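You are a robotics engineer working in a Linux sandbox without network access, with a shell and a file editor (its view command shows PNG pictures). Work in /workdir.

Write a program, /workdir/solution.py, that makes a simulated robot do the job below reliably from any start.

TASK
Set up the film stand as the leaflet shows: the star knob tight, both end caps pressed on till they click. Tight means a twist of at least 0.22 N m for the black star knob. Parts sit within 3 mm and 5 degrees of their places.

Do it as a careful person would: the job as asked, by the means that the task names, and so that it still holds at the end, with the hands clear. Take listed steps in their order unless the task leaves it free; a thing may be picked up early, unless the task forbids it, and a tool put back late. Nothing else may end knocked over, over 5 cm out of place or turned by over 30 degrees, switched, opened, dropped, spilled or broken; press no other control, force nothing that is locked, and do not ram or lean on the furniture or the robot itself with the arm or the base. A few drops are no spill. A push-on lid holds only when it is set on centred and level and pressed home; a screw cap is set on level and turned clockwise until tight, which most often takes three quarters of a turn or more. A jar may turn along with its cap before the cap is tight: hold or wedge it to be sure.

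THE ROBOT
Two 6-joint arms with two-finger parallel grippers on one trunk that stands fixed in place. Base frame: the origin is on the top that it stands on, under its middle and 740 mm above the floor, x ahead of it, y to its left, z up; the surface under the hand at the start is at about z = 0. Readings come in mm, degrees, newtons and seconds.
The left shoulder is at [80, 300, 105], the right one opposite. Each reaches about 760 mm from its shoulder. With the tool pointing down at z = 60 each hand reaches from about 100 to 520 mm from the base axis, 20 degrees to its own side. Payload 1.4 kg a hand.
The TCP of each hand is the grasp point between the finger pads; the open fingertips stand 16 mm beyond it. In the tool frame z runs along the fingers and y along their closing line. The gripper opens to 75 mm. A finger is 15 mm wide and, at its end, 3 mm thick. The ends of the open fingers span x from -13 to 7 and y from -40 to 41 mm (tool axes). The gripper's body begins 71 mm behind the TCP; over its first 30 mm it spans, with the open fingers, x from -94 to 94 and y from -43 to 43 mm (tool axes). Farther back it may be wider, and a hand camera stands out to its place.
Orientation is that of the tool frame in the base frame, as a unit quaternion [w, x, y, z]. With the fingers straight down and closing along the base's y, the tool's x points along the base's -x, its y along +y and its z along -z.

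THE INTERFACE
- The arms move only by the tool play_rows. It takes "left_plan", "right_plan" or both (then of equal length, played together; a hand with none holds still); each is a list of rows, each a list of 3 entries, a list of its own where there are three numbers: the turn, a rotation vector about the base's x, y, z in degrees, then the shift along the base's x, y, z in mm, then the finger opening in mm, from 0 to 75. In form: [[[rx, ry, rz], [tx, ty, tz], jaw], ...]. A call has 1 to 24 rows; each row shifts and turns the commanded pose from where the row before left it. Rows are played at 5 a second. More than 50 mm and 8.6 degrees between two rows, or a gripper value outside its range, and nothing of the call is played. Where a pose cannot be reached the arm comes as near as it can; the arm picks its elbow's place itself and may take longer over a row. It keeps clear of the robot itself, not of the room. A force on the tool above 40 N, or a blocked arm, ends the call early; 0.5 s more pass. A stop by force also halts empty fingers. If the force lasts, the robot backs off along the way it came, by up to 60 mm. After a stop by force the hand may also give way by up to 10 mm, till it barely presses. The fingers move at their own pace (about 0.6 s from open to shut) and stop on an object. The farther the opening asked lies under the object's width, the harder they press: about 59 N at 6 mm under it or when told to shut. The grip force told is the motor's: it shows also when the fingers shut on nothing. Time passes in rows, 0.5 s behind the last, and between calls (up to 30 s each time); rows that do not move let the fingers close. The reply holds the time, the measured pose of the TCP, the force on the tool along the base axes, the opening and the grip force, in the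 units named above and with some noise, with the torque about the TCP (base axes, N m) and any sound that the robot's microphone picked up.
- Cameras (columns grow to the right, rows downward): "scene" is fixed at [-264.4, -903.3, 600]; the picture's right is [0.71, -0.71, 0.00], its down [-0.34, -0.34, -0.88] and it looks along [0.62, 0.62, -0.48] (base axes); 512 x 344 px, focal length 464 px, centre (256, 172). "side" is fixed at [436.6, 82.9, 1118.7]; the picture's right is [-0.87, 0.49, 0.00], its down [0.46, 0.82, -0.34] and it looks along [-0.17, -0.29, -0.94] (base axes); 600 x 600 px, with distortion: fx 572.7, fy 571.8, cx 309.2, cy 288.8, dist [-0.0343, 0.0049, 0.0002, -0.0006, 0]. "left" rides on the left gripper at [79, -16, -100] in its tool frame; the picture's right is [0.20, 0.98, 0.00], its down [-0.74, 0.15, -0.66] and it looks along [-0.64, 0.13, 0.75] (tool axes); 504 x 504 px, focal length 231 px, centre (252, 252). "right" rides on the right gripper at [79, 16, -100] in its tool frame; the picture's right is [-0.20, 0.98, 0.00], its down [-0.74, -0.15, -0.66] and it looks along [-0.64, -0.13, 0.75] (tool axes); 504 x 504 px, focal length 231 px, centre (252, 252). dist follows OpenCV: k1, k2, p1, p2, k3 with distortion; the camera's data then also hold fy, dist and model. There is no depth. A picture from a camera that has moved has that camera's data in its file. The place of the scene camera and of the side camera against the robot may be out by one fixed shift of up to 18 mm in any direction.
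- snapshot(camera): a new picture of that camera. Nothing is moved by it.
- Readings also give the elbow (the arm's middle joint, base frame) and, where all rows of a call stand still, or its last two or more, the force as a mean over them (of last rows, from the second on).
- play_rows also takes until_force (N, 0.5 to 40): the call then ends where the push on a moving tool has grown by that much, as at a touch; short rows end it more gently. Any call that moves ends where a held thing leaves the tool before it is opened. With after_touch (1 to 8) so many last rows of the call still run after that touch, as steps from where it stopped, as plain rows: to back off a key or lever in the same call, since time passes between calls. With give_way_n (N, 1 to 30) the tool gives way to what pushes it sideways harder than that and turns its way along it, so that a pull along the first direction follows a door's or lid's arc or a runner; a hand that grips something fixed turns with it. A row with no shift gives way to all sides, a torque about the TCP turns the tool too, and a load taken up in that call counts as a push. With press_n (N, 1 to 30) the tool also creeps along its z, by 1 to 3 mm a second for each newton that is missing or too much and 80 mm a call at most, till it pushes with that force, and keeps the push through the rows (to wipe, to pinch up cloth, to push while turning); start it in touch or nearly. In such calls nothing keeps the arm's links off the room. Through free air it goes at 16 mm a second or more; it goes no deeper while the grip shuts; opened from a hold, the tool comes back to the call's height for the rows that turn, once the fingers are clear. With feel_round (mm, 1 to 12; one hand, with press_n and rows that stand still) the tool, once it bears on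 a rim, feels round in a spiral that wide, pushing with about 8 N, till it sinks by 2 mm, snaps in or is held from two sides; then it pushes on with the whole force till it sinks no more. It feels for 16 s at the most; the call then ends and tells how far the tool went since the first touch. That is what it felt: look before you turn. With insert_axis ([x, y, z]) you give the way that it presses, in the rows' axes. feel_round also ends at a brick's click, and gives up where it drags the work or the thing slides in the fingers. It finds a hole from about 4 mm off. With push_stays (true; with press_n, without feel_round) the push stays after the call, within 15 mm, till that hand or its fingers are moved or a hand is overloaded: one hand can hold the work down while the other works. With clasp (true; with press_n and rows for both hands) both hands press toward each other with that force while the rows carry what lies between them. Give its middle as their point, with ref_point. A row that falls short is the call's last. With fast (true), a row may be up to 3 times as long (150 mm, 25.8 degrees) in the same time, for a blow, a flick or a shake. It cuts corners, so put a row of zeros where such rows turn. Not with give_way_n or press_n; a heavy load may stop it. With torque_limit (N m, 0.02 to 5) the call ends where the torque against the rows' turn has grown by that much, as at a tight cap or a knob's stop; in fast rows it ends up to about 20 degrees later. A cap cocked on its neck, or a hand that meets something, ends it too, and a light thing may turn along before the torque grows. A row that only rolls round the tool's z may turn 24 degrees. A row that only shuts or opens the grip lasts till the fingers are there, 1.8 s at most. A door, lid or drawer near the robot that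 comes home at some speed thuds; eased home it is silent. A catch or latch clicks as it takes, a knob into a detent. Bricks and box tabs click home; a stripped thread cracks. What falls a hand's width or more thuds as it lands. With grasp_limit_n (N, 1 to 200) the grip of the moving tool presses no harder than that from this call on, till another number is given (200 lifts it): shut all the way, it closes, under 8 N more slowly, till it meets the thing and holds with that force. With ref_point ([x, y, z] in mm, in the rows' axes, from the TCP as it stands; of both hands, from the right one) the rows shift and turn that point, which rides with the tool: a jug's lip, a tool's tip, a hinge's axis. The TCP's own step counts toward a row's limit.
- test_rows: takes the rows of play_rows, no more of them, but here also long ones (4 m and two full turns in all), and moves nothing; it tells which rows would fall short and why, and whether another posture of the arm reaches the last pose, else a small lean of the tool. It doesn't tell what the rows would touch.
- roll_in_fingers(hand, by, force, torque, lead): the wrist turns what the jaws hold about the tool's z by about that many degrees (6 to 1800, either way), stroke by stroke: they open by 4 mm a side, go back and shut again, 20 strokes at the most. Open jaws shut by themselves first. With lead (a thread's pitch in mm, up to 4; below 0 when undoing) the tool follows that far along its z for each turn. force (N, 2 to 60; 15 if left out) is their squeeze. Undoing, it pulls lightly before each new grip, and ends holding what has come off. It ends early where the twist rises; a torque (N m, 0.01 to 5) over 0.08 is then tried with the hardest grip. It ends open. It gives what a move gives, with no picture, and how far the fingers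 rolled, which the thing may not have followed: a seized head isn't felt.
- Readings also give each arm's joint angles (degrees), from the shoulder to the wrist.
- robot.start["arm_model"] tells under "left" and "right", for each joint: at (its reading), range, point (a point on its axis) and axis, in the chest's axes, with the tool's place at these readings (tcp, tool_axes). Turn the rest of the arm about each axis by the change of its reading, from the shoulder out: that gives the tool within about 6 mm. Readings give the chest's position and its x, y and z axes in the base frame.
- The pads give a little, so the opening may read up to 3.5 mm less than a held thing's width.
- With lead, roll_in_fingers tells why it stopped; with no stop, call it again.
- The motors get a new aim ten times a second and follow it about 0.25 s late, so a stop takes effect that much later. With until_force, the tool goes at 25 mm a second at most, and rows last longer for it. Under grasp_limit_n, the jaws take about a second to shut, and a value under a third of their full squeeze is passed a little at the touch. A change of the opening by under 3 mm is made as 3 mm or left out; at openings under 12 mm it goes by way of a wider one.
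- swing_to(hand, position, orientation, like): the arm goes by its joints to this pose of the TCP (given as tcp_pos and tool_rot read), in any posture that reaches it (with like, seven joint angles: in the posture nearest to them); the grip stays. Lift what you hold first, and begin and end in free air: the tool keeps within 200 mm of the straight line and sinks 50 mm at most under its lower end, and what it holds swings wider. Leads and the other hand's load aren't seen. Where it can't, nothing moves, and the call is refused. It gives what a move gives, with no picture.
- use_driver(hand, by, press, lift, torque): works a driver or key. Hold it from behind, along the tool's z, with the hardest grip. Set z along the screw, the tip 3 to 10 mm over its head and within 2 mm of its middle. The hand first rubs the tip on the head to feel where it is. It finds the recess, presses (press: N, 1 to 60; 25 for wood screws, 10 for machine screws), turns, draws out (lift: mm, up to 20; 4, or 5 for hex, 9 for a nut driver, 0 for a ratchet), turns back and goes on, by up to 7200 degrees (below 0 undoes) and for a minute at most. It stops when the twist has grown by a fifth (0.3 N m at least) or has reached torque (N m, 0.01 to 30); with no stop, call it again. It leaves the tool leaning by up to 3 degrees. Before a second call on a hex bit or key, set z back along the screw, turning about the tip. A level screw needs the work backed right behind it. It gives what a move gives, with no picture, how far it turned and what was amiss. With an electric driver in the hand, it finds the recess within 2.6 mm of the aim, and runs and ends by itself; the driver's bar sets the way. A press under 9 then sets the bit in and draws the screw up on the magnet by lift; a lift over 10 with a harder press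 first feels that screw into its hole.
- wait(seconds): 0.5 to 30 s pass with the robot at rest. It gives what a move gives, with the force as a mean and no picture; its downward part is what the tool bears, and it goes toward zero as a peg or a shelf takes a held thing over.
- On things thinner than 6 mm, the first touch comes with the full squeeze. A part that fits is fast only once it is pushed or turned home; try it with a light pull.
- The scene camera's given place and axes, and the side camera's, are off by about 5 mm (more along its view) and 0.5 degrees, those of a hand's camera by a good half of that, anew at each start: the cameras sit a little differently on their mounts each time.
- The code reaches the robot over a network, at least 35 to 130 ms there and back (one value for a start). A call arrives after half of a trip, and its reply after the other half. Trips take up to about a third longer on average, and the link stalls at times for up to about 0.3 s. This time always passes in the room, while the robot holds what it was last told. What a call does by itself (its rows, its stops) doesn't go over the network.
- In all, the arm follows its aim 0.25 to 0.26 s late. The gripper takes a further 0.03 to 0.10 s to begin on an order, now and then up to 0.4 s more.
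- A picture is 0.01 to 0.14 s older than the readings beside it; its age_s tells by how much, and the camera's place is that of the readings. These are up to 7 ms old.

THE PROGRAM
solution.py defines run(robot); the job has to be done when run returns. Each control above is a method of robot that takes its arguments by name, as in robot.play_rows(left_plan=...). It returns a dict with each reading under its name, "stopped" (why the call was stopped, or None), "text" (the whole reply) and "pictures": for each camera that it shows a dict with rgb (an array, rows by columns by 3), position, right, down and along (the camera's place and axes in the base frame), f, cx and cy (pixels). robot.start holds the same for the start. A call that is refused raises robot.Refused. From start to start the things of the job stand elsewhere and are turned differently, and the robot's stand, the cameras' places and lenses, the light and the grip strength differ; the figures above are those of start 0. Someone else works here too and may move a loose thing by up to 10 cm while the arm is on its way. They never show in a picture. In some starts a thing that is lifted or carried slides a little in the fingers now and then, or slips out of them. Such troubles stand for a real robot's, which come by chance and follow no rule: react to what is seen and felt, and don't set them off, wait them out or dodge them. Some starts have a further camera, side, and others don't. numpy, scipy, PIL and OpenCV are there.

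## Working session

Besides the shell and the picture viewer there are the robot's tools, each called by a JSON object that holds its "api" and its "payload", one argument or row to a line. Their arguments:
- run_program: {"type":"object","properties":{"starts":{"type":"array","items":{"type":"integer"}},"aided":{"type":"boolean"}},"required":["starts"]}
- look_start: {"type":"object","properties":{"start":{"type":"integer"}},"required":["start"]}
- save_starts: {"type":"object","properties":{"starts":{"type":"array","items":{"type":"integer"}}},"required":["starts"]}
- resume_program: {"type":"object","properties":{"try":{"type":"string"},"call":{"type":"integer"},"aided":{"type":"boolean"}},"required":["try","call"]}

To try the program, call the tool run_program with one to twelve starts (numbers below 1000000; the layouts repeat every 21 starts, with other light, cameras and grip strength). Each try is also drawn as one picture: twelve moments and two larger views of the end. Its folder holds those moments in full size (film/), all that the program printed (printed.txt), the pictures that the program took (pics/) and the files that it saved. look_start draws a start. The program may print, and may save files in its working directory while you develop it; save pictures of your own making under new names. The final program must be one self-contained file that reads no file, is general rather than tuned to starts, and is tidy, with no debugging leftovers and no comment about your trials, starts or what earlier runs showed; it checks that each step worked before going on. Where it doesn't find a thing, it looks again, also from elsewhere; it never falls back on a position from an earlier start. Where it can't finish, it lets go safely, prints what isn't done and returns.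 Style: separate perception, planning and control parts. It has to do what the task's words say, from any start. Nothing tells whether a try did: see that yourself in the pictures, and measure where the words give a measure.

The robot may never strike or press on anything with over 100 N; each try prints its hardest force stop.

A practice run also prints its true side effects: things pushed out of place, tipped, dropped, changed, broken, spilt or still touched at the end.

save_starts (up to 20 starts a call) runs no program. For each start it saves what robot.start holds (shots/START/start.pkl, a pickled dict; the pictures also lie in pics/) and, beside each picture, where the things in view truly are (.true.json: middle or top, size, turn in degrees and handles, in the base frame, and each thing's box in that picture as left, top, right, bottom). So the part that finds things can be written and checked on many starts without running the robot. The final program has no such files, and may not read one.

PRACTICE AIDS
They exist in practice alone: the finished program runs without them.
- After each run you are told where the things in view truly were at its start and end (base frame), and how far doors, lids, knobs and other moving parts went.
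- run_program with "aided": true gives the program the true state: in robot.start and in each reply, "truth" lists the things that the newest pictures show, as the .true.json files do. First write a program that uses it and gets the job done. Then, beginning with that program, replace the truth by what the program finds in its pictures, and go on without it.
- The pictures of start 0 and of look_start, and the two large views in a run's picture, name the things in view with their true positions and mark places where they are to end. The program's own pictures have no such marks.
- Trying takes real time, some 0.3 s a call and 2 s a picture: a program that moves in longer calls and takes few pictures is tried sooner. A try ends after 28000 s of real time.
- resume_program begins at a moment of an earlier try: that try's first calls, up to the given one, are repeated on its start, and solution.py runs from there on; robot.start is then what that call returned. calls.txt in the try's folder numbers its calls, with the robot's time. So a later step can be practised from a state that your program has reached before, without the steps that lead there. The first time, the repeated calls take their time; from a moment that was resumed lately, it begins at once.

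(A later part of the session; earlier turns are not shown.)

```bash
cd /workdir && cat src/s5_planning.py
```

```text
# ======================================================================================
# Planning: grips, free ways and places to set things down
# ======================================================================================

def perch(yaw, roll):
    """A drawn-in posture in which the hand is high above everything."""
    return vec(yaw, -25, 88, 86, 0, roll)


def nearest_hand(point):
    return min(HANDS, key=lambda hand: norm(arm_base(hand) - point))


@dataclass
class Grip:
    """The tool's pose in a held thing's frame.

    Where there is no room to come square to a thing, the closing fingers turn it clockwise by `skew`.
    """
    pose: np.ndarray
    cost: float
    skew: float = 0.0


def grips(tips, tilts, asides=(0,), skews=(0,)):
    """Grips from above, with the fingertips at a height over the thing's foot."""
    for tilt, aside, skew in itertools.product(tilts, asides, skews):
        pose = tool_pose(np.zeros(3), 0, tilt)
        on_axis, *corners = apply(pose, np.array([(1 + tilt / 15, 0, 16), (-4.4, 0, 16), (6, 0, 16)]))
        pose = shift(aside - on_axis[0], 0, tips - min(corner[2] for corner in corners)) @ pose
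        yield Grip(pose, ((tilt - 8) / 14) ** 2 + abs(skew) / 8, skew)


def pinches(thing, height, angle):
    """Grips that turn a thing to an angle from upright: the hand leans one way to take it and the other to leave it."""
    spin = turn(2, thing.kind.symmetry / 2 * (45 < thing.angle < 135))
    depth = 12.5 if thing.kind.width < 20 else 11
    for tilt, way in itertools.product(range(-42, 69, 4), (1, -1)):
        after = tilt + way * (thing.angle - angle)
        if -42 <= after <= 68 and (thing.angle - angle > 20 or tilt % 3 == 0):
            pose = spin @ tool_pose(UP * height, 0, tilt + way * thing.angle) @ shift(-1, 0, -depth)
            yield Grip(pose, ((tilt - 8) / 25) ** 2 + ((after - 8) / 25) ** 2)


def grip_groups(thing, seat):
    """Groups of grips for taking a thing to a seat, the handier ones first."""
    kind, angle, groups = thing.kind, angle_between(seat.pose[:3, 2], UP), []
    usual, high = kind.tips
    steep = (8, 24, 32) if seat.on_post else (8, 24, 40, 43, 46, 49, 51, 53, 55)
    if angle < 1:
        groups += [grips(usual, range(0, steep[2] + 1, 8)), [*grips(high, steep), *grips(usual, (-8, -16, -24, -32))]]
    if angle < 1 and kind is TIE_BAR:
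        groups += [grips(usual, range(-16, 33, 8), asides=(-22, 22)),
                   grips(usual, (-8, 16, *steep[:5]), skews=(-36, -24, -12, 12, 24, 36))]
    if angle < 1 and not seat.on_post:
        groups += [grips(high, steep[-5:], asides=(-6,))]
    if thing.angle > 45 and kind is TIE_BAR:
        on_edge = shift(0, kind.width / 2, kind.height / 2) @ turn(0, 90)
        groups += [[replace(grip, pose=on_edge @ grip.pose) for grip in grips(15, range(-16, 41, 8))]]
    if thing.angle > 5 and not seat.on_post:
        groups += [pinches(thing, height, angle) for height in kind.pinches]
    return groups


def release_angles(kind, below=360):
    """Angles from upright at which to let go of a thing so that it comes to lie in a rest below some angle."""
    return [angle for rest, most in kind.rests if rest < below for angle in np.unique(np.linspace(rest, most, 3))]


def arm_balls(links):
    """Centres and radii of balls that cover an arm down to its gripper."""
    centres = [apply(link, np.array(balls, float)[:, :3]) for link, balls in zip(links, ARM_BALLS)]
    return np.concatenate(centres, -2), vec(*(ball[3] for balls in ARM_BALLS for ball in balls))


@lru_cache(maxsize=None)
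def hand_points(hand, jaw):
    """Points on the hand in the tool's frame, each with the room that it wants round it."""
    parts = ((fingers(jaw).skin(4), 0), (palm(jaw).skin(10), 3), (hand_camera(hand).skin(10), 5))
    return np.vstack([points for points, _ in parts]), np.concatenate([[room] * len(points) for points, room in parts])


@dataclass(eq=False)
class Load:
    """A thing in a hand, its pose in the tool's frame and how wide it is between the fingers."""
    thing: Thing
    pose: np.ndarray
    width: float = 0.0


@dataclass
class Option:
    """A pose of the tool at which it takes or leaves a thing, reached in a straight line from `away`."""
    cost: float
    pose: np.ndarray
    away: np.ndarray


@dataclass
class Seat:
    """Where a thing is to go: from `rise` above, let go at most `slide` above, with room to turn by `twist`."""
    pose: np.ndarray
    rise: float = 30.0
    slide: float = 0.0
    twist: float = 0.0
    on_post: bool = False


@dataclass
class Transfer:
    cost: float
    hand: str
    thing: Thing
    grip: Grip
    seat: Seat
    pick: Option
    place: Option


def cheapest(ways):
    return min(filter(None, ways), key=lambda way: way.cost, default=None)


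@dataclass
class Planner:
    """Plans for one arm at a time, while the other is at rest."""
    scene: Scene
    least_gap: float = 2.5  # round the hand where it takes or leaves a thing
    foreseen: tuple = ()  # things to reckon with that are not there yet
    rests: dict = field(default_factory=lambda: {hand: perch(0, 0) for hand in HANDS})
    failed_picks: list = field(default_factory=list)

    PICK_LIFT, FREE_GAP, TRAVEL_HEIGHT = 50, 14.0, 85.0

    @property
    def calibration(self):
        return self.scene.calibration

    @property
    def tighter(self):
        """The same planner with less of a margin."""
        return replace(self, least_gap=self.least_gap - 1.5)

    def choose_rests(self):
        """An idle arm turns as far outward as the wall and the leaflet let it."""
        for hand, outward in HANDS.items():
            postures = np.array([perch(outward * yaw, 0) for yaw in range(0, 61, 10)])
            free = np.logical_and.accumulate(self.gaps(hand, postures, 75) > 50)
            self.rests[hand] = postures[max(0, free.sum() - 1)]

    # ---------------------------------------------------------------- room round the arm

    def gaps(self, hand, joints, jaw, load=None, without=(), close=False):
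        """The room round the arm in each posture. Close work may come right down to what lies under it."""
        links = self.calibration.links(hand, joints)
        local, wanted = hand_points(hand, round(jaw))
        if load:
            skin = apply(load.pose, load.thing.kind.shape.skin(6))
            local, wanted = np.vstack([local, skin]), np.r_[wanted, np.ones(len(skin))]
        centres, radii = arm_balls(links)
        points = np.concatenate([apply(links[3], local), centres[:, 4:]], 1).astype(np.float32)
        wanted = np.r_[wanted, radii[4:] + 5]
        lowest = (points[..., 2] - wanted).min(1)
        gaps = np.where(close & (lowest > 1), 50.0, lowest)
        gaps = np.minimum(gaps, (self.scene.wall_distance(points) - wanted - 10).min(1))
        low, high = points.min(1) - 90, points.max(1) + 90
        for solid, pose in self.scene.solids(without, self.foreseen):
            corners = apply(pose, solid.corners)
            first, last = corners.min(0), corners.max(0)
            rows = np.flatnonzero(np.all((high > first) & (low < last), 1) & ~(close & (lowest > last[2] + 1)))
            beyond = np.maximum(first - points[rows], points[rows] - last).max(-1) - wanted
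            row, column = np.nonzero(beyond < 25)
            distance = solid.distance(apply(inverse(pose), points[rows[row], column])) - wanted[column]
            np.minimum.at(gaps, rows[row], np.maximum(distance, beyond[row, column]))
        own = norm(points[:, :len(local), None] - centres[:, None, :4]) - radii[:4]
        return np.min([gaps, own.min((1, 2)) - 5, self.gaps_to_other_arm(hand, points, wanted),
                       self.gaps_as_read(hand, joints, jaw)], 0)

    def gaps_as_read(self, hand, joints, jaw):
        """The robot keeps its hand off its pole by the readings, not by where the hand truly is."""
        tools, gaps = forward(hand, joints), np.full(len(joints), np.inf)
        near = norm(tools[:, :2, 3]) < 180
        if near.any():
            gaps[near] = ROBOT_POLE.distance(apply(tools[near], hand_points(hand, round(jaw))[0][::2])).min(1) + 3
        return gaps

    def gaps_to_other_arm(self, hand, points, wanted):
        other = next(other for other in HANDS if other != hand)
        links = self.calibration.links(other, self.rests[other])
        centres, radii = arm_balls(links)
        centres = np.vstack([centres[1:], apply(links[3], np.array([(-35, 0, -50), (79, 0, -100)]))])
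        step = np.r_[0:points.shape[1] - 11:12, points.shape[1] - 11:points.shape[1]]
        return (norm(points[:, step, None] - centres) - wanted[step, None] - np.r_[radii[1:], 90, 45] - 25).min((1, 2))

    def route(self, hand, start, goal, jaw, load=None, without=()):
        """Postures that lead the arm to the goal through free air, high above the table if it can be; or None."""
        ends = np.array([start, goal])
        end_gaps, end_places = self.gaps(hand, ends, jaw, load, without), forward(hand, ends)[:, :3, 3]
        height = self.TRAVEL_HEIGHT + 16 + (load.thing.kind.tips[0] if load else 0)
        random = np.random.default_rng(0)

        def free(a, b, climb):
            line = np.linspace(a, b, int(np.abs(b - a).max() / 2.5) + 2)
            offsets = forward(hand, line)[:, None, :3, 3] - end_places
            floor = np.minimum(height, (end_places[:, 2] + climb * norm(offsets[..., :2])).min(1) - 4)
            if climb and np.any(offsets[:, 0, 2] + end_places[0, 2] < floor):
                return False
            wanted = np.minimum(self.FREE_GAP, (end_gaps - 1.5 + 0.15 * np.maximum(norm(offsets) - 40, 0)).min(1))
            return np.all(self.gaps(hand, line, jaw, load, without) >= wanted)

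        def exits(joints, climb, scatter):
            tool = self.calibration.tool(hand, joints)
            ways = [[joints]] + [[joints, self.calibration.joints(hand, raised(tool, up))] for up in (35, 80)]
            ways = [way for way in ways if np.isfinite(way).all()]
            for way, share in itertools.product(list(ways), (0.3, 0.6, 1.0)):
                high = way[-1] + share * (perch(joints[0], joints[5]) - way[-1])
                ways.append(way + [within_limits(hand, high + scatter * random.normal(0, (12, 9, 12, 15, 9, 25)), 1)])
            return [way for way in ways if np.isfinite(way).all() and all(
                free(a, b, climb) for a, b in zip(way, way[1:]))]

        if free(start, goal, 0.6):
            return [goal]
        for climb, scatter in ((0.6, 0), (0, 0), (0, 1), (0, 1), (0, 2)):
            pairs = itertools.product(exits(start, climb, scatter), exits(goal, climb, scatter))
            for out, back in sorted(pairs, key=lambda p: np.abs(np.diff(p[0] + p[1][::-1], axis=0)).max(1).sum())[:40]:
                if free(out[-1], back[-1], climb):
                    return out[1:] + back[::-1]
        return None

    # ---------------------------------------------------------------- grips

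    def rate(self, hand, poses, shifts, jaw, without):
        """The cost of working at each of the tool's poses after each shift; infinite where it can't be."""
        joints = self.calibration.joints(hand, np.array([shift(step) @ poses for step in shifts]))
        reached = np.isfinite(joints).all(-1) & np.isfinite(joints[-1]).all(-1)
        costs = np.full(reached.shape, np.inf)
        if reached.any():
            joints = joints[reached]
            gaps = self.gaps(hand, joints, jaw, without=without, close=True)
            low, high = JOINT_LIMITS[hand]
            strain = np.maximum(0, 1 - np.minimum(joints - low, high - joints) / 10).sum(1)
            cost = 16 / np.clip(gaps, 1, 16) + strain + np.abs(joints[:, 4]) / 60 + np.abs(joints[:, 5]) / 200
            costs[reached] = np.where(gaps > self.least_gap, cost, np.inf)
        return costs

    def rate_picks(self, hand, thing, poses, away, without=()):
        """The cost of taking a thing at each of the tool's poses; the camera has to see it on the way down."""
        costs = self.rate(hand, poses, np.outer((0, 0.28, 0.6, 1), away), thing.kind.opening, (thing, *without)).max(0)
        near = [t for t in [self.scene.stand] + self.scene.things
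                if t not in (thing, *without) and norm(t.place - thing.place) < 220]
        points = thing.inside
        for k in np.flatnonzero(np.isfinite(costs)):
            eye, shown = (poses[k] @ CAMERA_MOUNT[hand])[:3, 3] + away, np.ones(len(points), bool)
            for other in near:
                shown &= other.kind.shape.entry(
                    apply(inverse(other.pose), eye), (points - eye) @ other.pose[:3, :3], 2.0) > 1
            costs[k] += 5 * (1 - shown.mean()) if shown.mean() > 0.35 else np.inf
            failures = sum(norm(difference(poses[k], pose)) < 20 for pose in self.failed_picks)
            costs[k] += 8 * failures if failures < 2 else np.inf
        return costs

    def is_free(self, thing, seat, without=()):
        """Whether no loose thing is in a thing's own way down to its seat."""
        poses = np.array([raised(seat.pose, height) for height in np.arange(0, seat.rise, 5)])
        points = apply(poses, thing.kind.shape.skin(6))
        return all(other.kind.shape.distance(apply(inverse(other.pose), points)).min() > 4
                   for other in self.scene.things
                   if not other.fitted and other not in (thing, *without) and norm(other.place - seat.pose[:3, 3]) < 200)

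    def pick(self, hand, thing, grip, without=()):
        """The best way to take a thing with a grip, or None."""
        poses, outward = [], direction(bearing(hand, thing.middle))
        for end in thing.ends:
            first = 0 if thing.kind.symmetry else heading((UP + 0.01 * outward) @ end[:3, :3])
            poses += list(end @ turn(2, first + np.arange(0, 360, thing.kind.symmetry or 15)) @ grip.pose)
        poses = np.array(poses)
        poses = turned(poses[(np.abs(poses[:, 2, 1]) < 0.52) & (poses[:, 2, 2] < -0.35)], thing.middle, grip.skew)
        for back in (0, 45) if len(poses) else ():
            away = UP * self.PICK_LIFT - outward * back
            costs = self.rate_picks(hand, thing, poses, away, without) + 8 * np.abs(poses[:, 2, 1])
            if np.isfinite(costs).any():
                return Option(costs.min() + back / 10, poses[costs.argmin()], away)
        return None

    def place(self, hand, thing, hold, seat, without=()):
        """The best way to bring a thing to its seat while the tool has the pose `hold` in its frame, or None."""
        kind = thing.kind
        poses = seat.pose @ turn(2, np.arange(0, 360, 180 if kind is TIE_BAR else 15)) @ hold
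        if seat.pose[2, 2] < 0.9999:
            poses = turned(poses[poses[:, 2, 2].argmin()], Thing(kind, seat.pose).middle, np.arange(0, 360, 15))
        drops = np.arange(0, seat.slide + 1, 5.0)
        heights = np.r_[drops, np.linspace(drops[-1], seat.rise + 2, 5)[1:]]
        costs = self.rate(hand, poses, np.outer(heights, UP), kind.opening, (thing, *without))
        turns = [np.roll(costs, step, 1) for step in range(round(seat.twist / 15) + 1)]
        costs[:-1] = np.max(turns, 0)[:-1]
        costs = np.maximum.accumulate(costs[::-1])[::-1][:len(drops)] + drops[:, None] / 8
        if not np.isfinite(costs).any():
            return None
        drop, best = np.unravel_index(costs.argmin(), costs.shape)
        return Option(costs[drop, best], raised(poses[best], drops[drop]), UP * (seat.rise - drops[drop]))

    def transfer(self, thing, seat, without=()):
        """The best way for one hand to take a thing to its seat, or None."""
        if not self.is_free(thing, seat, without):
            return None
        for group in grip_groups(thing, seat):
            ways = []
            for hand, grip in itertools.product(HANDS, group):
                pick = self.pick(hand, thing, grip, without)
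                place = pick and self.place(hand, thing, grip.pose, seat, without)
                if place:
                    ways.append(Transfer(pick.cost + place.cost + grip.cost, hand, thing, grip, seat, pick, place))
            for way in sorted(ways, key=lambda way: way.cost)[:5]:
                if self.is_passable(way, without):
                    return way
        return None

    def above(self, hand, option):
        """The posture from which an option's straight approach begins."""
        return self.calibration.joints(hand, shift(option.away) @ option.pose, margin=-1.0)

    def is_passable(self, way, without):
        """Whether the arm can get from its rest to the thing, and with the thing to its seat."""
        hand, thing = way.hand, way.thing
        first, second = self.above(hand, way.pick), self.above(hand, way.place)
        return (self.route(hand, self.rests[hand], first, thing.kind.opening, without=without) and self.route(
            hand, first, second, thing.kind.width, Load(thing, inverse(way.grip.pose)), (thing, *without)))

    # ---------------------------------------------------------------- detours

    def free_seats(self, thing, hands, angle=0):
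        """Bare places amid the things and the robot's feet, those first that are roomy and handy for the hands."""
        scene, rest = self.scene, thing.kind.resting(angle)
        cells = scene.cells[::4, ::4][ndimage.binary_erosion(scene.bare, iterations=3)[::4, ::4]]
        solids = scene.solids([thing])
        known = np.vstack([apply(pose, solid.corners) for solid, pose in solids])
        planes = ConvexHull(known[known[:, 2] < 15, :2]).equations
        cells = cells[(cells[:, :2] @ planes[:, :2].T + planes[:, 2]).max(1) < -40]
        room = np.min([solid.distance(apply(inverse(pose), cells + 5 * UP)) for solid, pose in solids], 0)
        room -= norm(apply(rest, thing.kind.shape.corners)[:, :2]).max()
        costs = 100 / np.clip(room, 1, 100) + sum(
            ((norm(cells - arm_base(hand) * (1, 1, 0)) - 370) / 110) ** 2 for hand in hands)
        costs[(room < 20) | (cells[:, 0] < 110)] = np.inf
        while np.isfinite(costs).any():
            cell = cells[costs.argmin()]
            costs[norm(cells - cell) < 50] = np.inf
            between = np.mean([bearing(hand, cell) for hand in hands])
            for yaw in (between + 90, between)[:1 + (thing.kind is TIE_BAR)]:
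                yield Seat(shift(cell) @ turn(2, yaw) @ rest)

    def parking(self, thing, seat=None, without=()):
        """A transfer to a free place on the table, from which the thing can go on to its seat if one is given."""
        hands = [nearest_hand(thing.place), nearest_hand((seat or thing).pose[:3, 3])]
        ways = []
        stops = (stop for stop in self.free_seats(thing, hands) if norm(stop.pose[:3, 3] - thing.place) > 60)
        for stop in itertools.islice(stops, 12):
            second = seat and self.transfer(Thing(thing.kind, stop.pose), seat, (thing, *without))
            first = (second or not seat) and self.transfer(thing, stop, without)
            if first:
                ways.append(replace(first, cost=first.cost + (second.cost if second else 0)))
            if len(ways) == 3:
                break
        return cheapest(ways)

    def righting(self, thing, without=()):
        """A transfer that leaves a fallen thing upright, or where it tips into a rest that is nearer to upright."""
        for angle in release_angles(thing.kind, below=thing.angle - 20):
            for stop in itertools.islice(self.free_seats(thing, [nearest_hand(thing.place)], angle), 5):
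                way = self.transfer(thing, stop, without)
                if way:
                    return way
        return None

    def relaying(self, thing, without=()):
        """A transfer of a fallen thing to where it lies handy for being righted."""
        angle = min((rest for rest, _ in thing.kind.rests), key=lambda rest: abs(rest - thing.angle))
        for stop in itertools.islice(self.free_seats(thing, [nearest_hand(thing.place)], angle), 6):
            way = self.transfer(thing, stop, without)
            if way and self.righting(Thing(thing.kind, stop.pose), (thing, *without)):
                return way
        return None

    def next_transfer(self, things, seat=None):
        """What to do next to get one of the things to the seat, or else to a free place: move it or clear its way."""
        def best(without=()):
            fallen = [thing for thing in things if thing.angle > 20]
            return (cheapest(self.transfer(thing, seat, without) for thing in things if seat)
                    or cheapest(self.parking(thing, seat, without) for thing in things if thing.angle < 45)
                    or cheapest(self.righting(thing, without) for thing in fallen)
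                    or cheapest(self.relaying(thing, without) for thing in fallen))

        def nearness(other):
            return min(norm(other.place - it.pose[:3, 3]) for it in [seat] + things if it)

        way = best()
        for other in sorted((t for t in self.scene.loose() if t not in things), key=nearness)[:3]:
            way = way or (best([other]) and self.parking(other))
        return way

    def can_take(self, thing):
        tries = itertools.product(itertools.chain(*grip_groups(thing, Seat(thing.pose))), HANDS)
        return any(self.pick(hand, thing, grip, self.scene.loose()) for grip, hand in tries)

    def gets_hemmed_in(self, thing):
        """Whether the steps before a thing's own would take away the room that a hand needs to take it."""
        turn_of_thing = max(k for k, step in enumerate(STEPS) if step.kind is thing.kind)
        stack = tuple(Thing(step.kind, self.scene.stand.pose @ step.pose) for step in STEPS[:turn_of_thing])
        return any(not replace(now, foreseen=stack).can_take(thing) and now.can_take(thing)
                   for now in (self, replace(self, least_gap=6)))

    def precaution(self):
        """A transfer that gets a part into the open before the growing stack hems it in, or None."""
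        for thing in self.scene.loose():
            way = not thing.stay and self.gets_hemmed_in(thing) and self.next_transfer([thing])
            if way:
                return way
            thing.stay = True
        return None

    def set_aside(self, hand, joints, load):
        """A way to put a held thing on a free place, as upright as can be, or None."""
        for angle in release_angles(load.thing.kind):
            for stop in itertools.islice(self.free_seats(load.thing, [hand], angle), 10):
                place = self.place(hand, load.thing, inverse(load.pose), replace(stop, slide=5))
                if place and self.route(hand, joints, self.above(hand, place), load.width, load):
                    return place
        return None

    # ---------------------------------------------------------------- looking

    def lookouts(self, hand):
        """Postures high above the table from which to look for things."""
        postures = np.array([(yaw, *stretch, 0, roll) for yaw in range(-90, 91, 18) for roll in (-108, -60, 60, 108)
                             for stretch in ((-25, 88, 86), (0, 80, 75), (20, 60, 70))], float)
        return postures[self.gaps(hand, postures, 75) > 20]

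    def close_ups(self, hand, thing):
        """Postures just above a thing from which to look at it."""
        poses = [tool_pose(vec(*thing.middle[:2], height), bearing(hand, thing.middle), tilt) @ turn(2, roll)
                 for height in thing.middle[2] + vec(65, 100, 140) for tilt in (0, 20, 40) for roll in range(-100, 101, 40)]
        postures = self.calibration.joints(hand, np.array(poses))
        postures = postures[np.isfinite(postures).all(1)]
        return postures[self.gaps(hand, postures, 75) > 15] if len(postures) else postures

    def best_views(self, pictures, points, weights, without=()):
        """Orders pictures not yet taken by how much they would show of the weighted points."""
        def rough(picture):
            local = apply(inverse(self.calibration.camera(picture)), points)
            pixels = picture.pixels(local)
            return (picture.inside(pixels, 20) & (pixels[:, 1] < 270)) @ (weights / np.maximum(norm(local), 280) ** 2)

        return sorted(sorted(pictures, key=rough)[-12:], key=lambda p: -self.scene.sight(p, points, without) @ weights)

    def best_close_ups(self, pictures, thing, earlier):
        """Orders pictures not yet taken by how large they would show a thing, and from how new a side."""
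        def line_of_sight(picture):
            return self.calibration.camera(picture)[:3, 3] - thing.middle

        def worth(picture):
            shown = self.scene.view(picture, [thing]).open_to(thing.inside).mean()
            novelty = min([40] + [angle_between(line_of_sight(picture), line_of_sight(other)) for other in earlier])
            return shown ** 2 * novelty / norm(line_of_sight(picture))

        return sorted(pictures, key=worth)[:-13:-1]
```

```bash
cd /workdir && cat src/s6_control.py
```

```text
# ======================================================================================
# Control: moving one arm
# ======================================================================================

class Stuck(Exception):
    """The job can't be finished."""


class Setback(Exception):
    """A step did not go as planned; it may be tried again after a fresh look."""


class Slip(Setback):
    """A held thing has left the fingers."""


def pose_of(position, rotation):
    pose = shift(vec(*position))
    pose[:3, :3] = rotation.as_matrix()
    return pose


def camera_of(data):
    return pose_of(data["position"], Rotation.from_matrix(np.array([data["right"], data["down"], data["along"]]).T))


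class Arm:
    """Moves one arm. All moves start from the readings, so that what the joints give is made up."""

    def __init__(self, robot, hand, calibration):
        self.robot, self.hand, self.calibration = robot, hand, calibration
        self.load, self.clicked = None, False
        self.read(robot.start)
        self.jaw, self.lens = self.width, robot.start["pictures"][hand]
        self.mount, self.cast = inverse(self.reading) @ camera_of(self.lens), colour_cast(self.lens["rgb"])

    def read(self, reply):
        w, x, y, z = reply[f"{self.hand}_tool_rot"]
        self.reading = pose_of(reply[f"{self.hand}_tcp_pos"], Rotation.from_quat([x, y, z, w]))
        self.joints = solve_joints(self.hand, self.reading)
        self.width, self.twist = reply[f"{self.hand}_gripper_width"], reply[f"{self.hand}_moment"][2]
        self.clicked |= any(sound in reply["text"] for sound in ("snap", "click"))
        self.stopped = reply.get("stopped")

    @property
    def tool(self):
        return self.calibration.tool(self.hand, self.joints)

    def picture(self, reply=None):
        data = (reply or self.robot.snapshot(camera=self.hand))["pictures"][self.hand]
        joints = solve_joints(self.hand, camera_of(data) @ inverse(self.mount))
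        return Picture(self.hand, data, joints, self.width, self.cast)

    def blank_picture(self, joints):
        """Stands in for the picture that the camera would take in another posture."""
        return Picture(self.hand, self.lens, joints, self.width)

    def send(self, rows, **options):
        try:
            self.read(self.robot.play_rows(**{f"{self.hand}_plan": rows}, **options))
        except self.robot.Refused as refusal:
            raise Setback(f"a move of the {self.hand} arm was refused ({refusal})") from refusal

    def play(self, poses, rest=1, start=None, **options):
        """Plays rows through poses as the readings give them. Tells whether nothing stopped it.

        A hand that is held by the work names its own start: what it gives way by must not be made up.
        The elbow is moved the more slowly the more it is stretched.
        """
        rows, still = [], [[0, 0, 0], [0, 0, 0], float(min(self.jaw, 75))]
        poses = np.array([self.reading if start is None else start] + poses)
        elbows = np.nan_to_num(solve_joints(self.hand, poses)[:, 2])
        for k in range(1, len(poses)):
            step, (least, most) = difference(poses[k], poses[k - 1]), sorted(elbows[k - 1:k + 1])
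            parts = int(max(norm(step[:3]) / 49, norm(step[3:]) / 8.5, (most - least) / max(1.5, least / 5 - 4.8))) + 1
            rows += [[(step[3:] / parts).tolist(), (step[:3] / parts).tolist(), still[2]]] * parts
        rows += [still] * rest
        for first in range(0, len(rows), 24):
            self.send(rows[first:first + 24], **options)
            stopped = self.stopped
            if self.load and self.width < self.load.width - 4:
                self.send([still] * 3)
                self.load.width = self.width
                if self.width < 5:
                    raise Slip(f"the {self.load.thing.kind.name} slipped out of the fingers")
            if stopped:
                return False
        return True

    def follow(self, postures):
        """Goes through free air from posture to posture, more slowly with a load."""
        poses, stride = [], 28.0 if self.load else 42.0
        for a, b in zip([self.joints] + postures, postures):
            line = forward(self.hand, np.linspace(a, b, 60))
            steps = np.abs([difference(after, before) for before, after in zip(line, line[1:])])
            length = np.r_[0, np.cumsum(np.maximum(norm(steps[:, :3]) / stride, norm(steps[:, 3:]) / 8))]
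            shares = np.interp(np.linspace(0, length[-1], int(length[-1]) + 2), length, np.linspace(0, 1, 60))
            poses += list(forward(self.hand, a + np.r_[shares[1:], 1][:, None] * (b - a)))
        if not self.play(poses, rest=0):
            raise Setback(f"the {self.hand} arm was stopped on its way")
        if norm(self.reading[:3, 3] - poses[-1][:3, 3]) > 15:
            self.play([], rest=4)
        if norm(self.reading[:3, 3] - poses[-1][:3, 3]) > 20:
            raise Setback(f"the {self.hand} arm fell short")

    def reaches(self, pose):
        return np.isfinite(self.calibration.joints(self.hand, pose, margin=-1.0)).all()

    def as_read(self, pose):
        if not self.reaches(pose):
            raise Setback(f"a pose is out of the {self.hand} arm's reach")
        return forward(self.hand, self.calibration.joints(self.hand, pose, margin=-1.0))

    def glide(self, pose, stride=15.0, **options):
        """Moves the tool straight to a true pose. Tells whether nothing stopped it."""
        step = difference(self.as_read(pose), self.reading)
        count = int(max(norm(step[:3]) / stride, norm(step[3:]) / 6)) + 1
        return self.play([nudge(self.reading, step * k / count) for k in range(1, count + 1)], **options)

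    def leave(self, away, **options):
        """Shifts the tool by a vector, or by as much of it as the arm can."""
        poses = [shift(share * away) @ self.tool for share in np.linspace(1, 0.05, 20)]
        pose = next(filter(self.reaches, poses), None)
        if pose is not None:
            self.glide(pose, **options)

    def trace(self, poses, **options):
        """Moves the tool through true poses. Tells whether nothing stopped it."""
        return self.play([self.as_read(pose) for pose in poses], **options)

    def press(self, force, **options):
        self.play([], rest=8, press_n=force, insert_axis=[0, 0, -1], **options)

    def grip(self, jaw):
        self.jaw = jaw
        self.play([], rest=2)
```

```bash
cd /workdir && cat src/s7_task.py
```

```text
# ======================================================================================
# The task
# ======================================================================================

class Job:
    HOVER, MOST_SLIDE, ATTEMPTS = 11, 9, 10
    STROKE, THREAD_LEAD, THREAD_START, TIGHT = 120, 1.5, 8, 0.45

    def __init__(self, robot):
        self.robot, self.scene = robot, Scene()
        self.calibration, self.planner = self.scene.calibration, Planner(self.scene)
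        self.arms = {hand: Arm(robot, hand, self.calibration) for hand in HANDS}

    # ---------------------------------------------------------------- moving

    def route(self, arm, posture):
        """A free way for an arm to a posture, by way of its rest if need be."""
        for stops in ([arm.joints, posture], [arm.joints, self.planner.rests[arm.hand], posture]):
            legs = [self.planner.route(arm.hand, a, b, arm.jaw, arm.load) for a, b in zip(stops, stops[1:])]
            if all(legs):
                return sum(legs, [])
        raise Setback(f"the {arm.hand} arm has no free way")

    def travel(self, arm, posture):
        arm.follow(self.route(arm, posture))

    def go(self, arm, posture):
        """Takes an arm through free air to a posture, once the other one is at rest."""
        for other in self.arms.values():
            if other is not arm and np.abs(other.joints - self.planner.rests[other.hand]).max() > 4:
                self.rest(other)
        self.travel(arm, posture)

    def rest(self, arm):
        self.travel(arm, self.planner.rests[arm.hand])

    def go_above(self, arm, option):
        self.go(arm, self.planner.above(arm.hand, option))

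    # ---------------------------------------------------------------- looking round

    def draw_in(self, arm, picture):
        """Takes a hand from its start up to its perch, clear of the stand's posts and the leaflet."""
        red, green, blue = np.moveaxis(picture.rgb[:200], -1, 0)
        if ((blue > 1.55 * red) & (blue > 1.15 * green)).mean() > 0.1:
            arm.glide(raised(arm.tool, np.clip(153 - arm.tool[2, 3], 0, 35)))
        else:
            arm.glide(shift(-50, 28 * HANDS[arm.hand], 0) @ arm.tool)
        arm.follow([perch(arm.joints[0], arm.joints[5])])
        arm.jaw = 10.0
        arm.follow([perch(0, HANDS[arm.hand] * 90)])

    def sweep(self, arm, stops):
        """Pictures from the perch; each stop is a yaw and a roll of the hand toward the other arm."""
        pictures, inward = [], -HANDS[arm.hand]
        for yaw, roll in stops:
            posture = perch(inward * yaw, inward * roll)
            if self.scene.wall is None:
                arm.follow([posture])
            elif self.planner.gaps(arm.hand, posture[None], arm.jaw) > 20:
                self.travel(arm, posture)
            else:
                continue
            pictures.append(arm.picture())
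        return pictures

    def survey(self):
        """Looks over the table between the arms first, and outward once it is known where the wall is."""
        scene, pictures = self.scene, []
        first = {hand: arm.picture(self.robot.start) for hand, arm in self.arms.items()}
        for hand, arm in self.arms.items():
            self.draw_in(arm, first[hand])
        for hand, arm in self.arms.items():
            own = self.sweep(arm, ((0, -90), (25, -90), (50, -90), (75, -90), (60, 90), (35, 90), (10, 90)))
            scene.tones[hand] = table_tone(own)
            scene.calibrate_on_fingers(first[hand])
            pictures += own
        if not scene.find_stand(pictures):
            for arm in self.arms.values():
                pictures += self.sweep(arm, ((45, 0), (20, 45), (20, -45), (0, -110), (0, 110), (0, 0)))
            if not scene.find_stand(pictures):
                raise Stuck("the stand was not found")
        scene.find_leaflet(pictures)
        scene.map_table(pictures)
        self.planner.choose_rests()
        for arm in self.arms.values():
            pictures += self.sweep(arm, ((-15, 90), (-40, 90), (-65, 90), (-25, -90)))
            self.rest(arm)
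        scene.map_table(pictures)
        scene.find_parts(pictures, fallen=False)
        self.search(pictures)

    def look(self, postures_of, order, earlier):
        """Takes a picture from the first new posture that an arm can get to, in the order given. May give None."""
        used = [(it.hand, it.joints) for it in (*self.arms.values(), *earlier)]
        blanks = [arm.blank_picture(joints) for hand, arm in self.arms.items() for joints in postures_of(hand)
                  if all(np.abs(joints - other).max() > 4 for whose, other in used if whose == hand)]
        for blank in order(blanks):
            arm = self.arms[blank.hand]
            if self.planner.route(arm.hand, arm.joints, blank.joints, arm.jaw):
                self.go(arm, blank.joints)
                return arm.picture()
        return None

    def look_at(self, points, weights, without=(), earlier=()):
        """Takes the picture that shows most of the weighted points."""
        order = partial(self.planner.best_views, points=points, weights=weights, without=without)
        picture = self.look(self.planner.lookouts, order, earlier)
        if not picture:
            raise Setback("there is no place to look from")
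        return picture

    def inspect(self, thing):
        """Looks at a thing from close by and from two sides, and finds it anew: this tells how it lies."""
        pictures = []
        for _ in range(2):
            order = partial(self.planner.best_close_ups, thing=thing, earlier=pictures)
            pictures += filter(None, [self.look(partial(self.planner.close_ups, thing=thing), order, pictures)])
        if pictures:
            self.scene.things.remove(thing)
            if not any(other.kind is thing.kind for other in self.scene.find_parts(pictures)):
                self.scene.phantoms.append(thing)

    def search(self, pictures=(), most=12):
        """Looks for missing parts: first where they were lost, then where the table was seen least."""
        scene, pictures = self.scene, list(pictures)
        points = scene.cells[::6, ::6].reshape(-1, 3) + 15 * UP
        points = points[scene.near_table(points)]
        reach = np.min([norm(points - arm_base(hand)) for hand in HANDS], 0)
        weights = np.clip((720 - reach) / 100, 0, 1)
        weights *= 0.03 + sum(np.exp(-(norm((points - trace)[:, :2]) / 150) ** 2) for trace in scene.traces)
        for fresh in [pictures[:]] * bool(pictures) + [None] * most:
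            if set(scene.missing()) <= {HOLDER}:
                break
            if not fresh:
                fresh = [self.look_at(points, weights, earlier=pictures)]
                scene.review(fresh[0])
                pictures += fresh
            for picture in fresh:
                weights *= 1 - 0.9 * scene.sight(picture, points)
            for thing in scene.find_parts(fresh, pictures):
                self.inspect(thing)
        scene.traces.clear()

    def find(self, kind):
        """The parts of a kind that are still to be fitted."""
        def known():
            return [thing for thing in self.scene.loose() if thing.kind is kind]

        if self.scene.traces or not known():
            self.search(most=16)
        if not known():
            raise Stuck(f"the {kind.name} was not found")
        return known()

    # ---------------------------------------------------------------- taking and leaving

    def take(self, way):
        """Looks at a thing from above and again from close by, grips it and lifts it."""
        arm, thing, kind, pick = self.arms[way.hand], way.thing, way.thing.kind, way.pick
        thing.pose = turned(pick.pose, thing.middle, -way.grip.skew) @ inverse(way.grip.pose)
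        hold = inverse(thing.pose) @ pick.pose
        self.planner.failed_picks.append(pick.pose)
        arm.jaw = kind.opening
        self.go_above(arm, pick)
        self.calibration.track(thing, thing.play(6, 1, 4))
        self.scene.review(self.watch(arm, thing), but=thing)
        tool = thing.pose @ hold
        if self.scene.traces or np.isinf(self.planner.tighter.tighter.rate(
                arm.hand, tool[None], np.outer((0, 0.5, 1), pick.away), kind.opening, [thing])).any():
            raise Setback(f"the {kind.name} can't be taken as planned")
        arm.glide(shift(0.36 * pick.away) @ tool)
        self.watch(arm, thing)
        arm.glide(thing.pose @ hold, stride=5, until_force=12)
        if norm(difference(arm.tool, thing.pose @ hold)[:3]) < 5:
            arm.grip(0.0)
        width = np.ptp(apply(inverse(way.grip.pose), kind.shape.corners)[:, 1])
        if not 0.55 * width < arm.width < width + 8:
            arm.grip(kind.opening)
            self.scene.lose(thing, thing.place)
            raise Setback(f"the fingers did not get the {kind.name}")
        pose = inverse(arm.tool) @ turned(thing.pose, thing.middle, way.grip.skew)
        arm.load = Load(thing, shift(0, -apply(pose, UP * hold[2, 3])[1], 0) @ pose, arm.width)
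        arm.clicked = False
        self.scene.things.remove(thing)
        self.planner.failed_picks.clear()
        arm.leave(pick.away)
        self.mind_load(arm)

    def watch(self, arm, thing):
        """Takes a picture and corrects a thing's pose by it. Gives the picture."""
        picture = arm.picture()
        if not self.scene.observe(picture, thing):
            self.scene.lose(thing, thing.place)
            raise Setback(f"the {thing.kind.name} is not where it was")
        return picture

    def find_load(self, arm, picture):
        """Updates how the held thing sits in the fingers. Gives how far it has slid or turned; None if unseen."""
        fit, before = self.scene.see_load(picture, arm.load.thing.kind, arm.load.pose), arm.load.pose
        if not fit:
            return None
        arm.load.pose = inverse(self.calibration.tool(arm.hand, picture.joints)) @ fit.pose
        return max(norm(arm.load.pose[:3, 3] - before[:3, 3]), angle_between(arm.load.pose[:3, 2], before[:3, 2]))

    def mind_load(self, arm):
        """Makes sure that the held thing has not slid in the fingers."""
        before = arm.load.pose
        if (self.find_load(arm, arm.picture()) or 0) > self.MOST_SLIDE:
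            raise Setback(f"the {arm.load.thing.kind.name} has slid in the fingers")
        arm.load.pose = before

    def carry(self, arm, option):
        """Brings the held thing above its place, with a look at it before the last stretch."""
        *route, goal = self.route(arm, self.planner.above(arm.hand, option))
        last = ([arm.joints] + route)[-1]
        length = norm(np.diff(forward(arm.hand, [last, goal])[:, :3, 3], axis=0))[0]
        route += [goal + (last - goal) * 80 / length] if length > 110 else []
        if route:
            arm.follow(route)
            self.mind_load(arm)
        arm.follow([goal])

    def tool_for(self, arm, goal):
        """The tool's pose that brings the held thing to a goal, turned no more than it has to be."""
        spin = heading((inverse(goal) @ arm.tool @ arm.load.pose)[:, 0])
        if arm.load.thing.kind is TIE_BAR:
            spin -= wrap(spin, 180)
        return goal @ turn(2, spin) @ inverse(arm.load.pose)

    def let_go(self, arm, pose, lift):
        thing, arm.load = arm.load.thing, None
        arm.grip(thing.kind.opening)
        thing.pose = pose
        self.scene.things.append(thing)
        arm.leave(UP * lift)

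    def set_down(self, arm, option):
        """Puts the held thing on the table."""
        thing = arm.load.thing
        self.go_above(arm, option)
        self.find_load(arm, arm.picture())
        thing.pose = arm.tool @ arm.load.pose
        goal = raised(option.pose, max(arm.tool[2, 3] - thing.bottom - option.pose[2, 3] - 1, -3))
        arm.glide(raised(goal, 10), rest=0)
        arm.glide(goal, stride=4, until_force=8)
        self.let_go(arm, arm.tool @ arm.load.pose, self.planner.PICK_LIFT)
        tips_over = thing.angle > 8
        self.scene.settle(thing)
        thing.stay = True
        if tips_over:
            self.inspect(thing)

    # ---------------------------------------------------------------- fitting

    def aim(self, arm, step):
        """Looks at the held thing and the stand together. Gives the tool's pose that seats the thing."""
        picture = arm.picture()
        slide = self.find_load(arm, picture)
        if slide is None or slide > self.MOST_SLIDE:
            raise Setback(f"the {step.kind.name} does not sit well in the fingers")
        stand = self.scene.observe(picture, self.scene.stand, held=[(step.kind, arm.load.pose)])
        self.find_load(arm, picture)
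        return self.tool_for(arm, (stand or self.scene.stand).pose @ step.pose)

    def sunk(self, arm, step, seated):
        """How far the held thing's foot is below the top of its post."""
        return step.depth + seated[2, 3] - arm.tool[2, 3]

    def find_post(self, arm, step):
        """Lowers the held thing onto its post. Gives the tool's pose that seats it.

        A touch on the post's top tells how far off the camera judged the thing's distance to be.
        If making up for that does not help, the hand feels round for the hole.
        """
        arm.glide(raised(self.aim(arm, step), step.depth + 7))
        seated = self.aim(arm, step)
        for attempt in range(3):
            for height in (4.5, 2.5):
                arm.glide(raised(seated, step.depth + height), rest=0)
            arm.glide(raised(seated, step.depth - 8), stride=2, until_force=8)
            if attempt == 2 and self.sunk(arm, step, seated) < 4.5:
                arm.press(5, feel_round=5)
                seated = shift(*(arm.tool - seated)[:2, 3], 0) @ seated
            sunk = self.sunk(arm, step, seated)
            if self.start_thread(arm) if step.kind is KNOB else sunk > 4.5:
                return seated
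            ray = apply(arm.tool, arm.load.pose[:3, 3] - CAMERA_MOUNT[arm.hand][:3, 3]) - arm.tool[:3, 3]
            if attempt == 0:
                seated = shift(ray / ray[2] * -np.clip(sunk, -2.5, 2.5)) @ seated
            arm.glide(raised(seated, step.depth + 7), stride=5)
            if attempt == 1:
                seated = self.aim(arm, step)
        raise Setback(f"the {step.kind.name} does not go on its post")

    def start_thread(self, arm):
        """Turns the knob under a light push, then tries it with a light pull. Tells whether it holds."""
        start, axis = arm.tool, (arm.tool @ arm.load.pose)[:3, 3]
        arc = turned(start, axis, np.linspace(0, self.STROKE, 17))
        arm.trace(arc[1:], press_n=5, insert_axis=[0, 0, -1], torque_limit=0.4)
        low = arm.tool
        arm.glide(raised(low, 9), stride=3, until_force=8)
        if arm.tool[2, 3] - low[2, 3] < 4:
            return True
        arm.trace([raised(pose, 6) for pose in arc[::-1]])
        return False

    def tighten(self, arm, step, seated):
        """Screws the knob down stroke by stroke, until the twist has grown well beyond that of free turning."""
        axis, free_twists = (self.scene.stand.pose @ step.pose)[:3, 3], [0.0]
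        load, arm.load = arm.load, None
        for stroke in range(30):
            start = raised(seated, max(0.0, self.THREAD_START - stroke * self.THREAD_LEAD * self.STROKE / 360))
            arc = turned(start, axis, np.linspace(0, self.STROKE, 17))
            arm.grip(64)
            arm.trace(arc[::-1])
            arm.grip(0.0)
            if abs(arm.width - load.width) > 8:
                break
            if arm.trace(arc[1:], torque_limit=0.2):
                free_twists.append(arm.twist)
                continue
            angle = wrap(heading(start[:, 0]) - heading(arm.tool[:, 0]))
            arc = [arm.as_read(pose) for pose in turned(start, axis, np.arange(angle, self.STROKE + 4, 4))]
            for before, after in zip(arc, arc[1:]):
                arm.play([after], rest=3, start=before)
                if arm.twist > self.TIGHT + np.median(free_twists):
                    arm.load = load
                    return
        arm.grip(64)
        raise Stuck("the knob does not get tight")

    def press_home(self, arm, seated):
        """Presses a cap on, harder each time, until it clicks."""
        arm.glide(seated, stride=4, until_force=8)
        for force in (12, 17, 22):
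            if not arm.clicked:
                arm.press(force)
        if not arm.clicked:
            raise Setback("the cap does not click")

    def is_down(self, step, thing, picture=None):
        """Tells by sight, from elsewhere too if need be, whether a part has gone down to its seat.

        If it has not, it is noted as lying on top of its post, or as lost.
        """
        weights, fits = np.ones(len(thing.inside)), []
        for _ in range(3):
            picture = picture or self.look_at(thing.inside, weights, [thing])
            fits += self.scene.see_on_post(picture, thing, step.depth)
            if any(abs(fit.pose[2, 3] - thing.place[2]) < 3 for fit in fits):
                return True
            weights *= 1 - 0.9 * self.scene.sight(picture, thing.inside, [thing])
            picture = None
        high = [fit for fit in fits if fit.pose[2, 3] > step.post[2] - 30]
        if high:
            thing.pose = max(high, key=lambda fit: fit.support).pose
            self.scene.settle(thing)
        else:
            self.scene.lose(thing, thing.place)
        return False

    def fit(self, step):
        """Does one step of the leaflet, by way of the table if no single grip will do."""
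        seat = Seat(self.scene.stand.pose @ step.pose, step.depth + self.HOVER, step.slide,
                    twist=self.STROKE * (step.kind is KNOB), on_post=True)
        for _ in range(8):
            things = self.find(step.kind)
            way = (self.planner.precaution() or self.planner.next_transfer(things, seat)
                   or self.planner.tighter.next_transfer(things, seat))
            if not way:
                break
            arm = self.arms[way.hand]
            self.take(way)
            if way.seat is not seat:
                self.set_down(arm, way.place)
                continue
            self.carry(arm, way.place)
            seated = self.find_post(arm, step)
            if step.kind is KNOB:
                self.tighten(arm, step, way.place.pose)
            elif step.kind is CAP:
                self.press_home(arm, seated)
            else:
                drop = seat.rise - way.place.away[2]
                arm.glide(raised(seated, min(drop, step.depth - self.sunk(arm, step, seated))), stride=5, until_force=8)
            self.let_go(arm, self.scene.stand.pose @ step.pose, self.sunk(arm, step, seated) + self.HOVER)
            way.thing.fitted = self.is_down(step, way.thing, arm.picture())
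            if not way.thing.fitted:
                raise Setback(f"the {step.kind.name} is not seen in its place")
            return
        self.scene.lose(things[0], things[0].place)
        raise Setback(f"there is no way to bring the {step.kind.name} to its place")

    # ---------------------------------------------------------------- setbacks and the end

    def recover(self):
        """Gets the hands empty and up from the table."""
        for arm in self.arms.values():
            if arm.load and arm.width < 5:
                self.scene.lose(arm.load.thing, arm.tool[:3, 3])
                arm.load = None
            if not arm.load and not arm.jaw:
                arm.grip(min(75.0, arm.width + 15))
            if arm.tool[2, 3] < 170:
                arm.leave(UP * 40, until_force=15)
            if arm.load:
                self.unload(arm)

    def unload(self, arm):
        """Puts the held thing on a free place, or else lowers it onto whatever is under it."""
        self.find_load(arm, arm.picture())
        option, thing = self.planner.set_aside(arm.hand, arm.joints, arm.load), arm.load.thing
        if option:
            self.set_down(arm, option)
        else:
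            arm.leave(UP * (20 - arm.tool[2, 3]), stride=5, until_force=8)
            self.let_go(arm, arm.tool @ arm.load.pose, self.planner.PICK_LIFT)
            self.scene.lose(thing, thing.place)

    def fell_into_place(self, step):
        """Looks on the post for a part that was lost over it. The knob and the caps need more than to fall there."""
        thing = Thing(step.kind, self.scene.stand.pose @ step.pose)
        nearest = min((norm((trace - thing.place)[:2]) for trace in self.scene.traces), default=0)
        if step.kind in self.scene.missing() and nearest < 50:
            self.scene.things.append(thing)
            thing.fitted = self.is_down(step, thing) and step.kind not in (KNOB, CAP)
        return thing.fitted

    def insist(self, step):
        for attempt in range(self.ATTEMPTS):
            try:
                if attempt:
                    self.recover()
                if not (attempt and self.fell_into_place(step)):
                    self.fit(step)
                return
            except Setback as setback:
                print(f"Setback: {setback}.")
        raise Stuck(f"the {step.kind.name} could not be fitted")

    def withdraw(self):
        """Leaves nothing in the hands and takes them clear."""
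        for _ in range(4):
            try:
                self.recover()
                for arm in self.arms.values():
                    self.rest(arm)
                return
            except Setback as setback:
                print(f"Setback: {setback}.")


def run(robot):
    job, steps = Job(robot), list(STEPS)
    try:
        job.survey()
        while steps:
            job.insist(steps[0])
            steps.pop(0)
    except (Stuck, Setback) as trouble:
        print(f"Can't finish: {trouble}. Not fitted: {', '.join(step.kind.name for step in steps)}.")
    if job.scene.wall is not None:
        job.withdraw()
```

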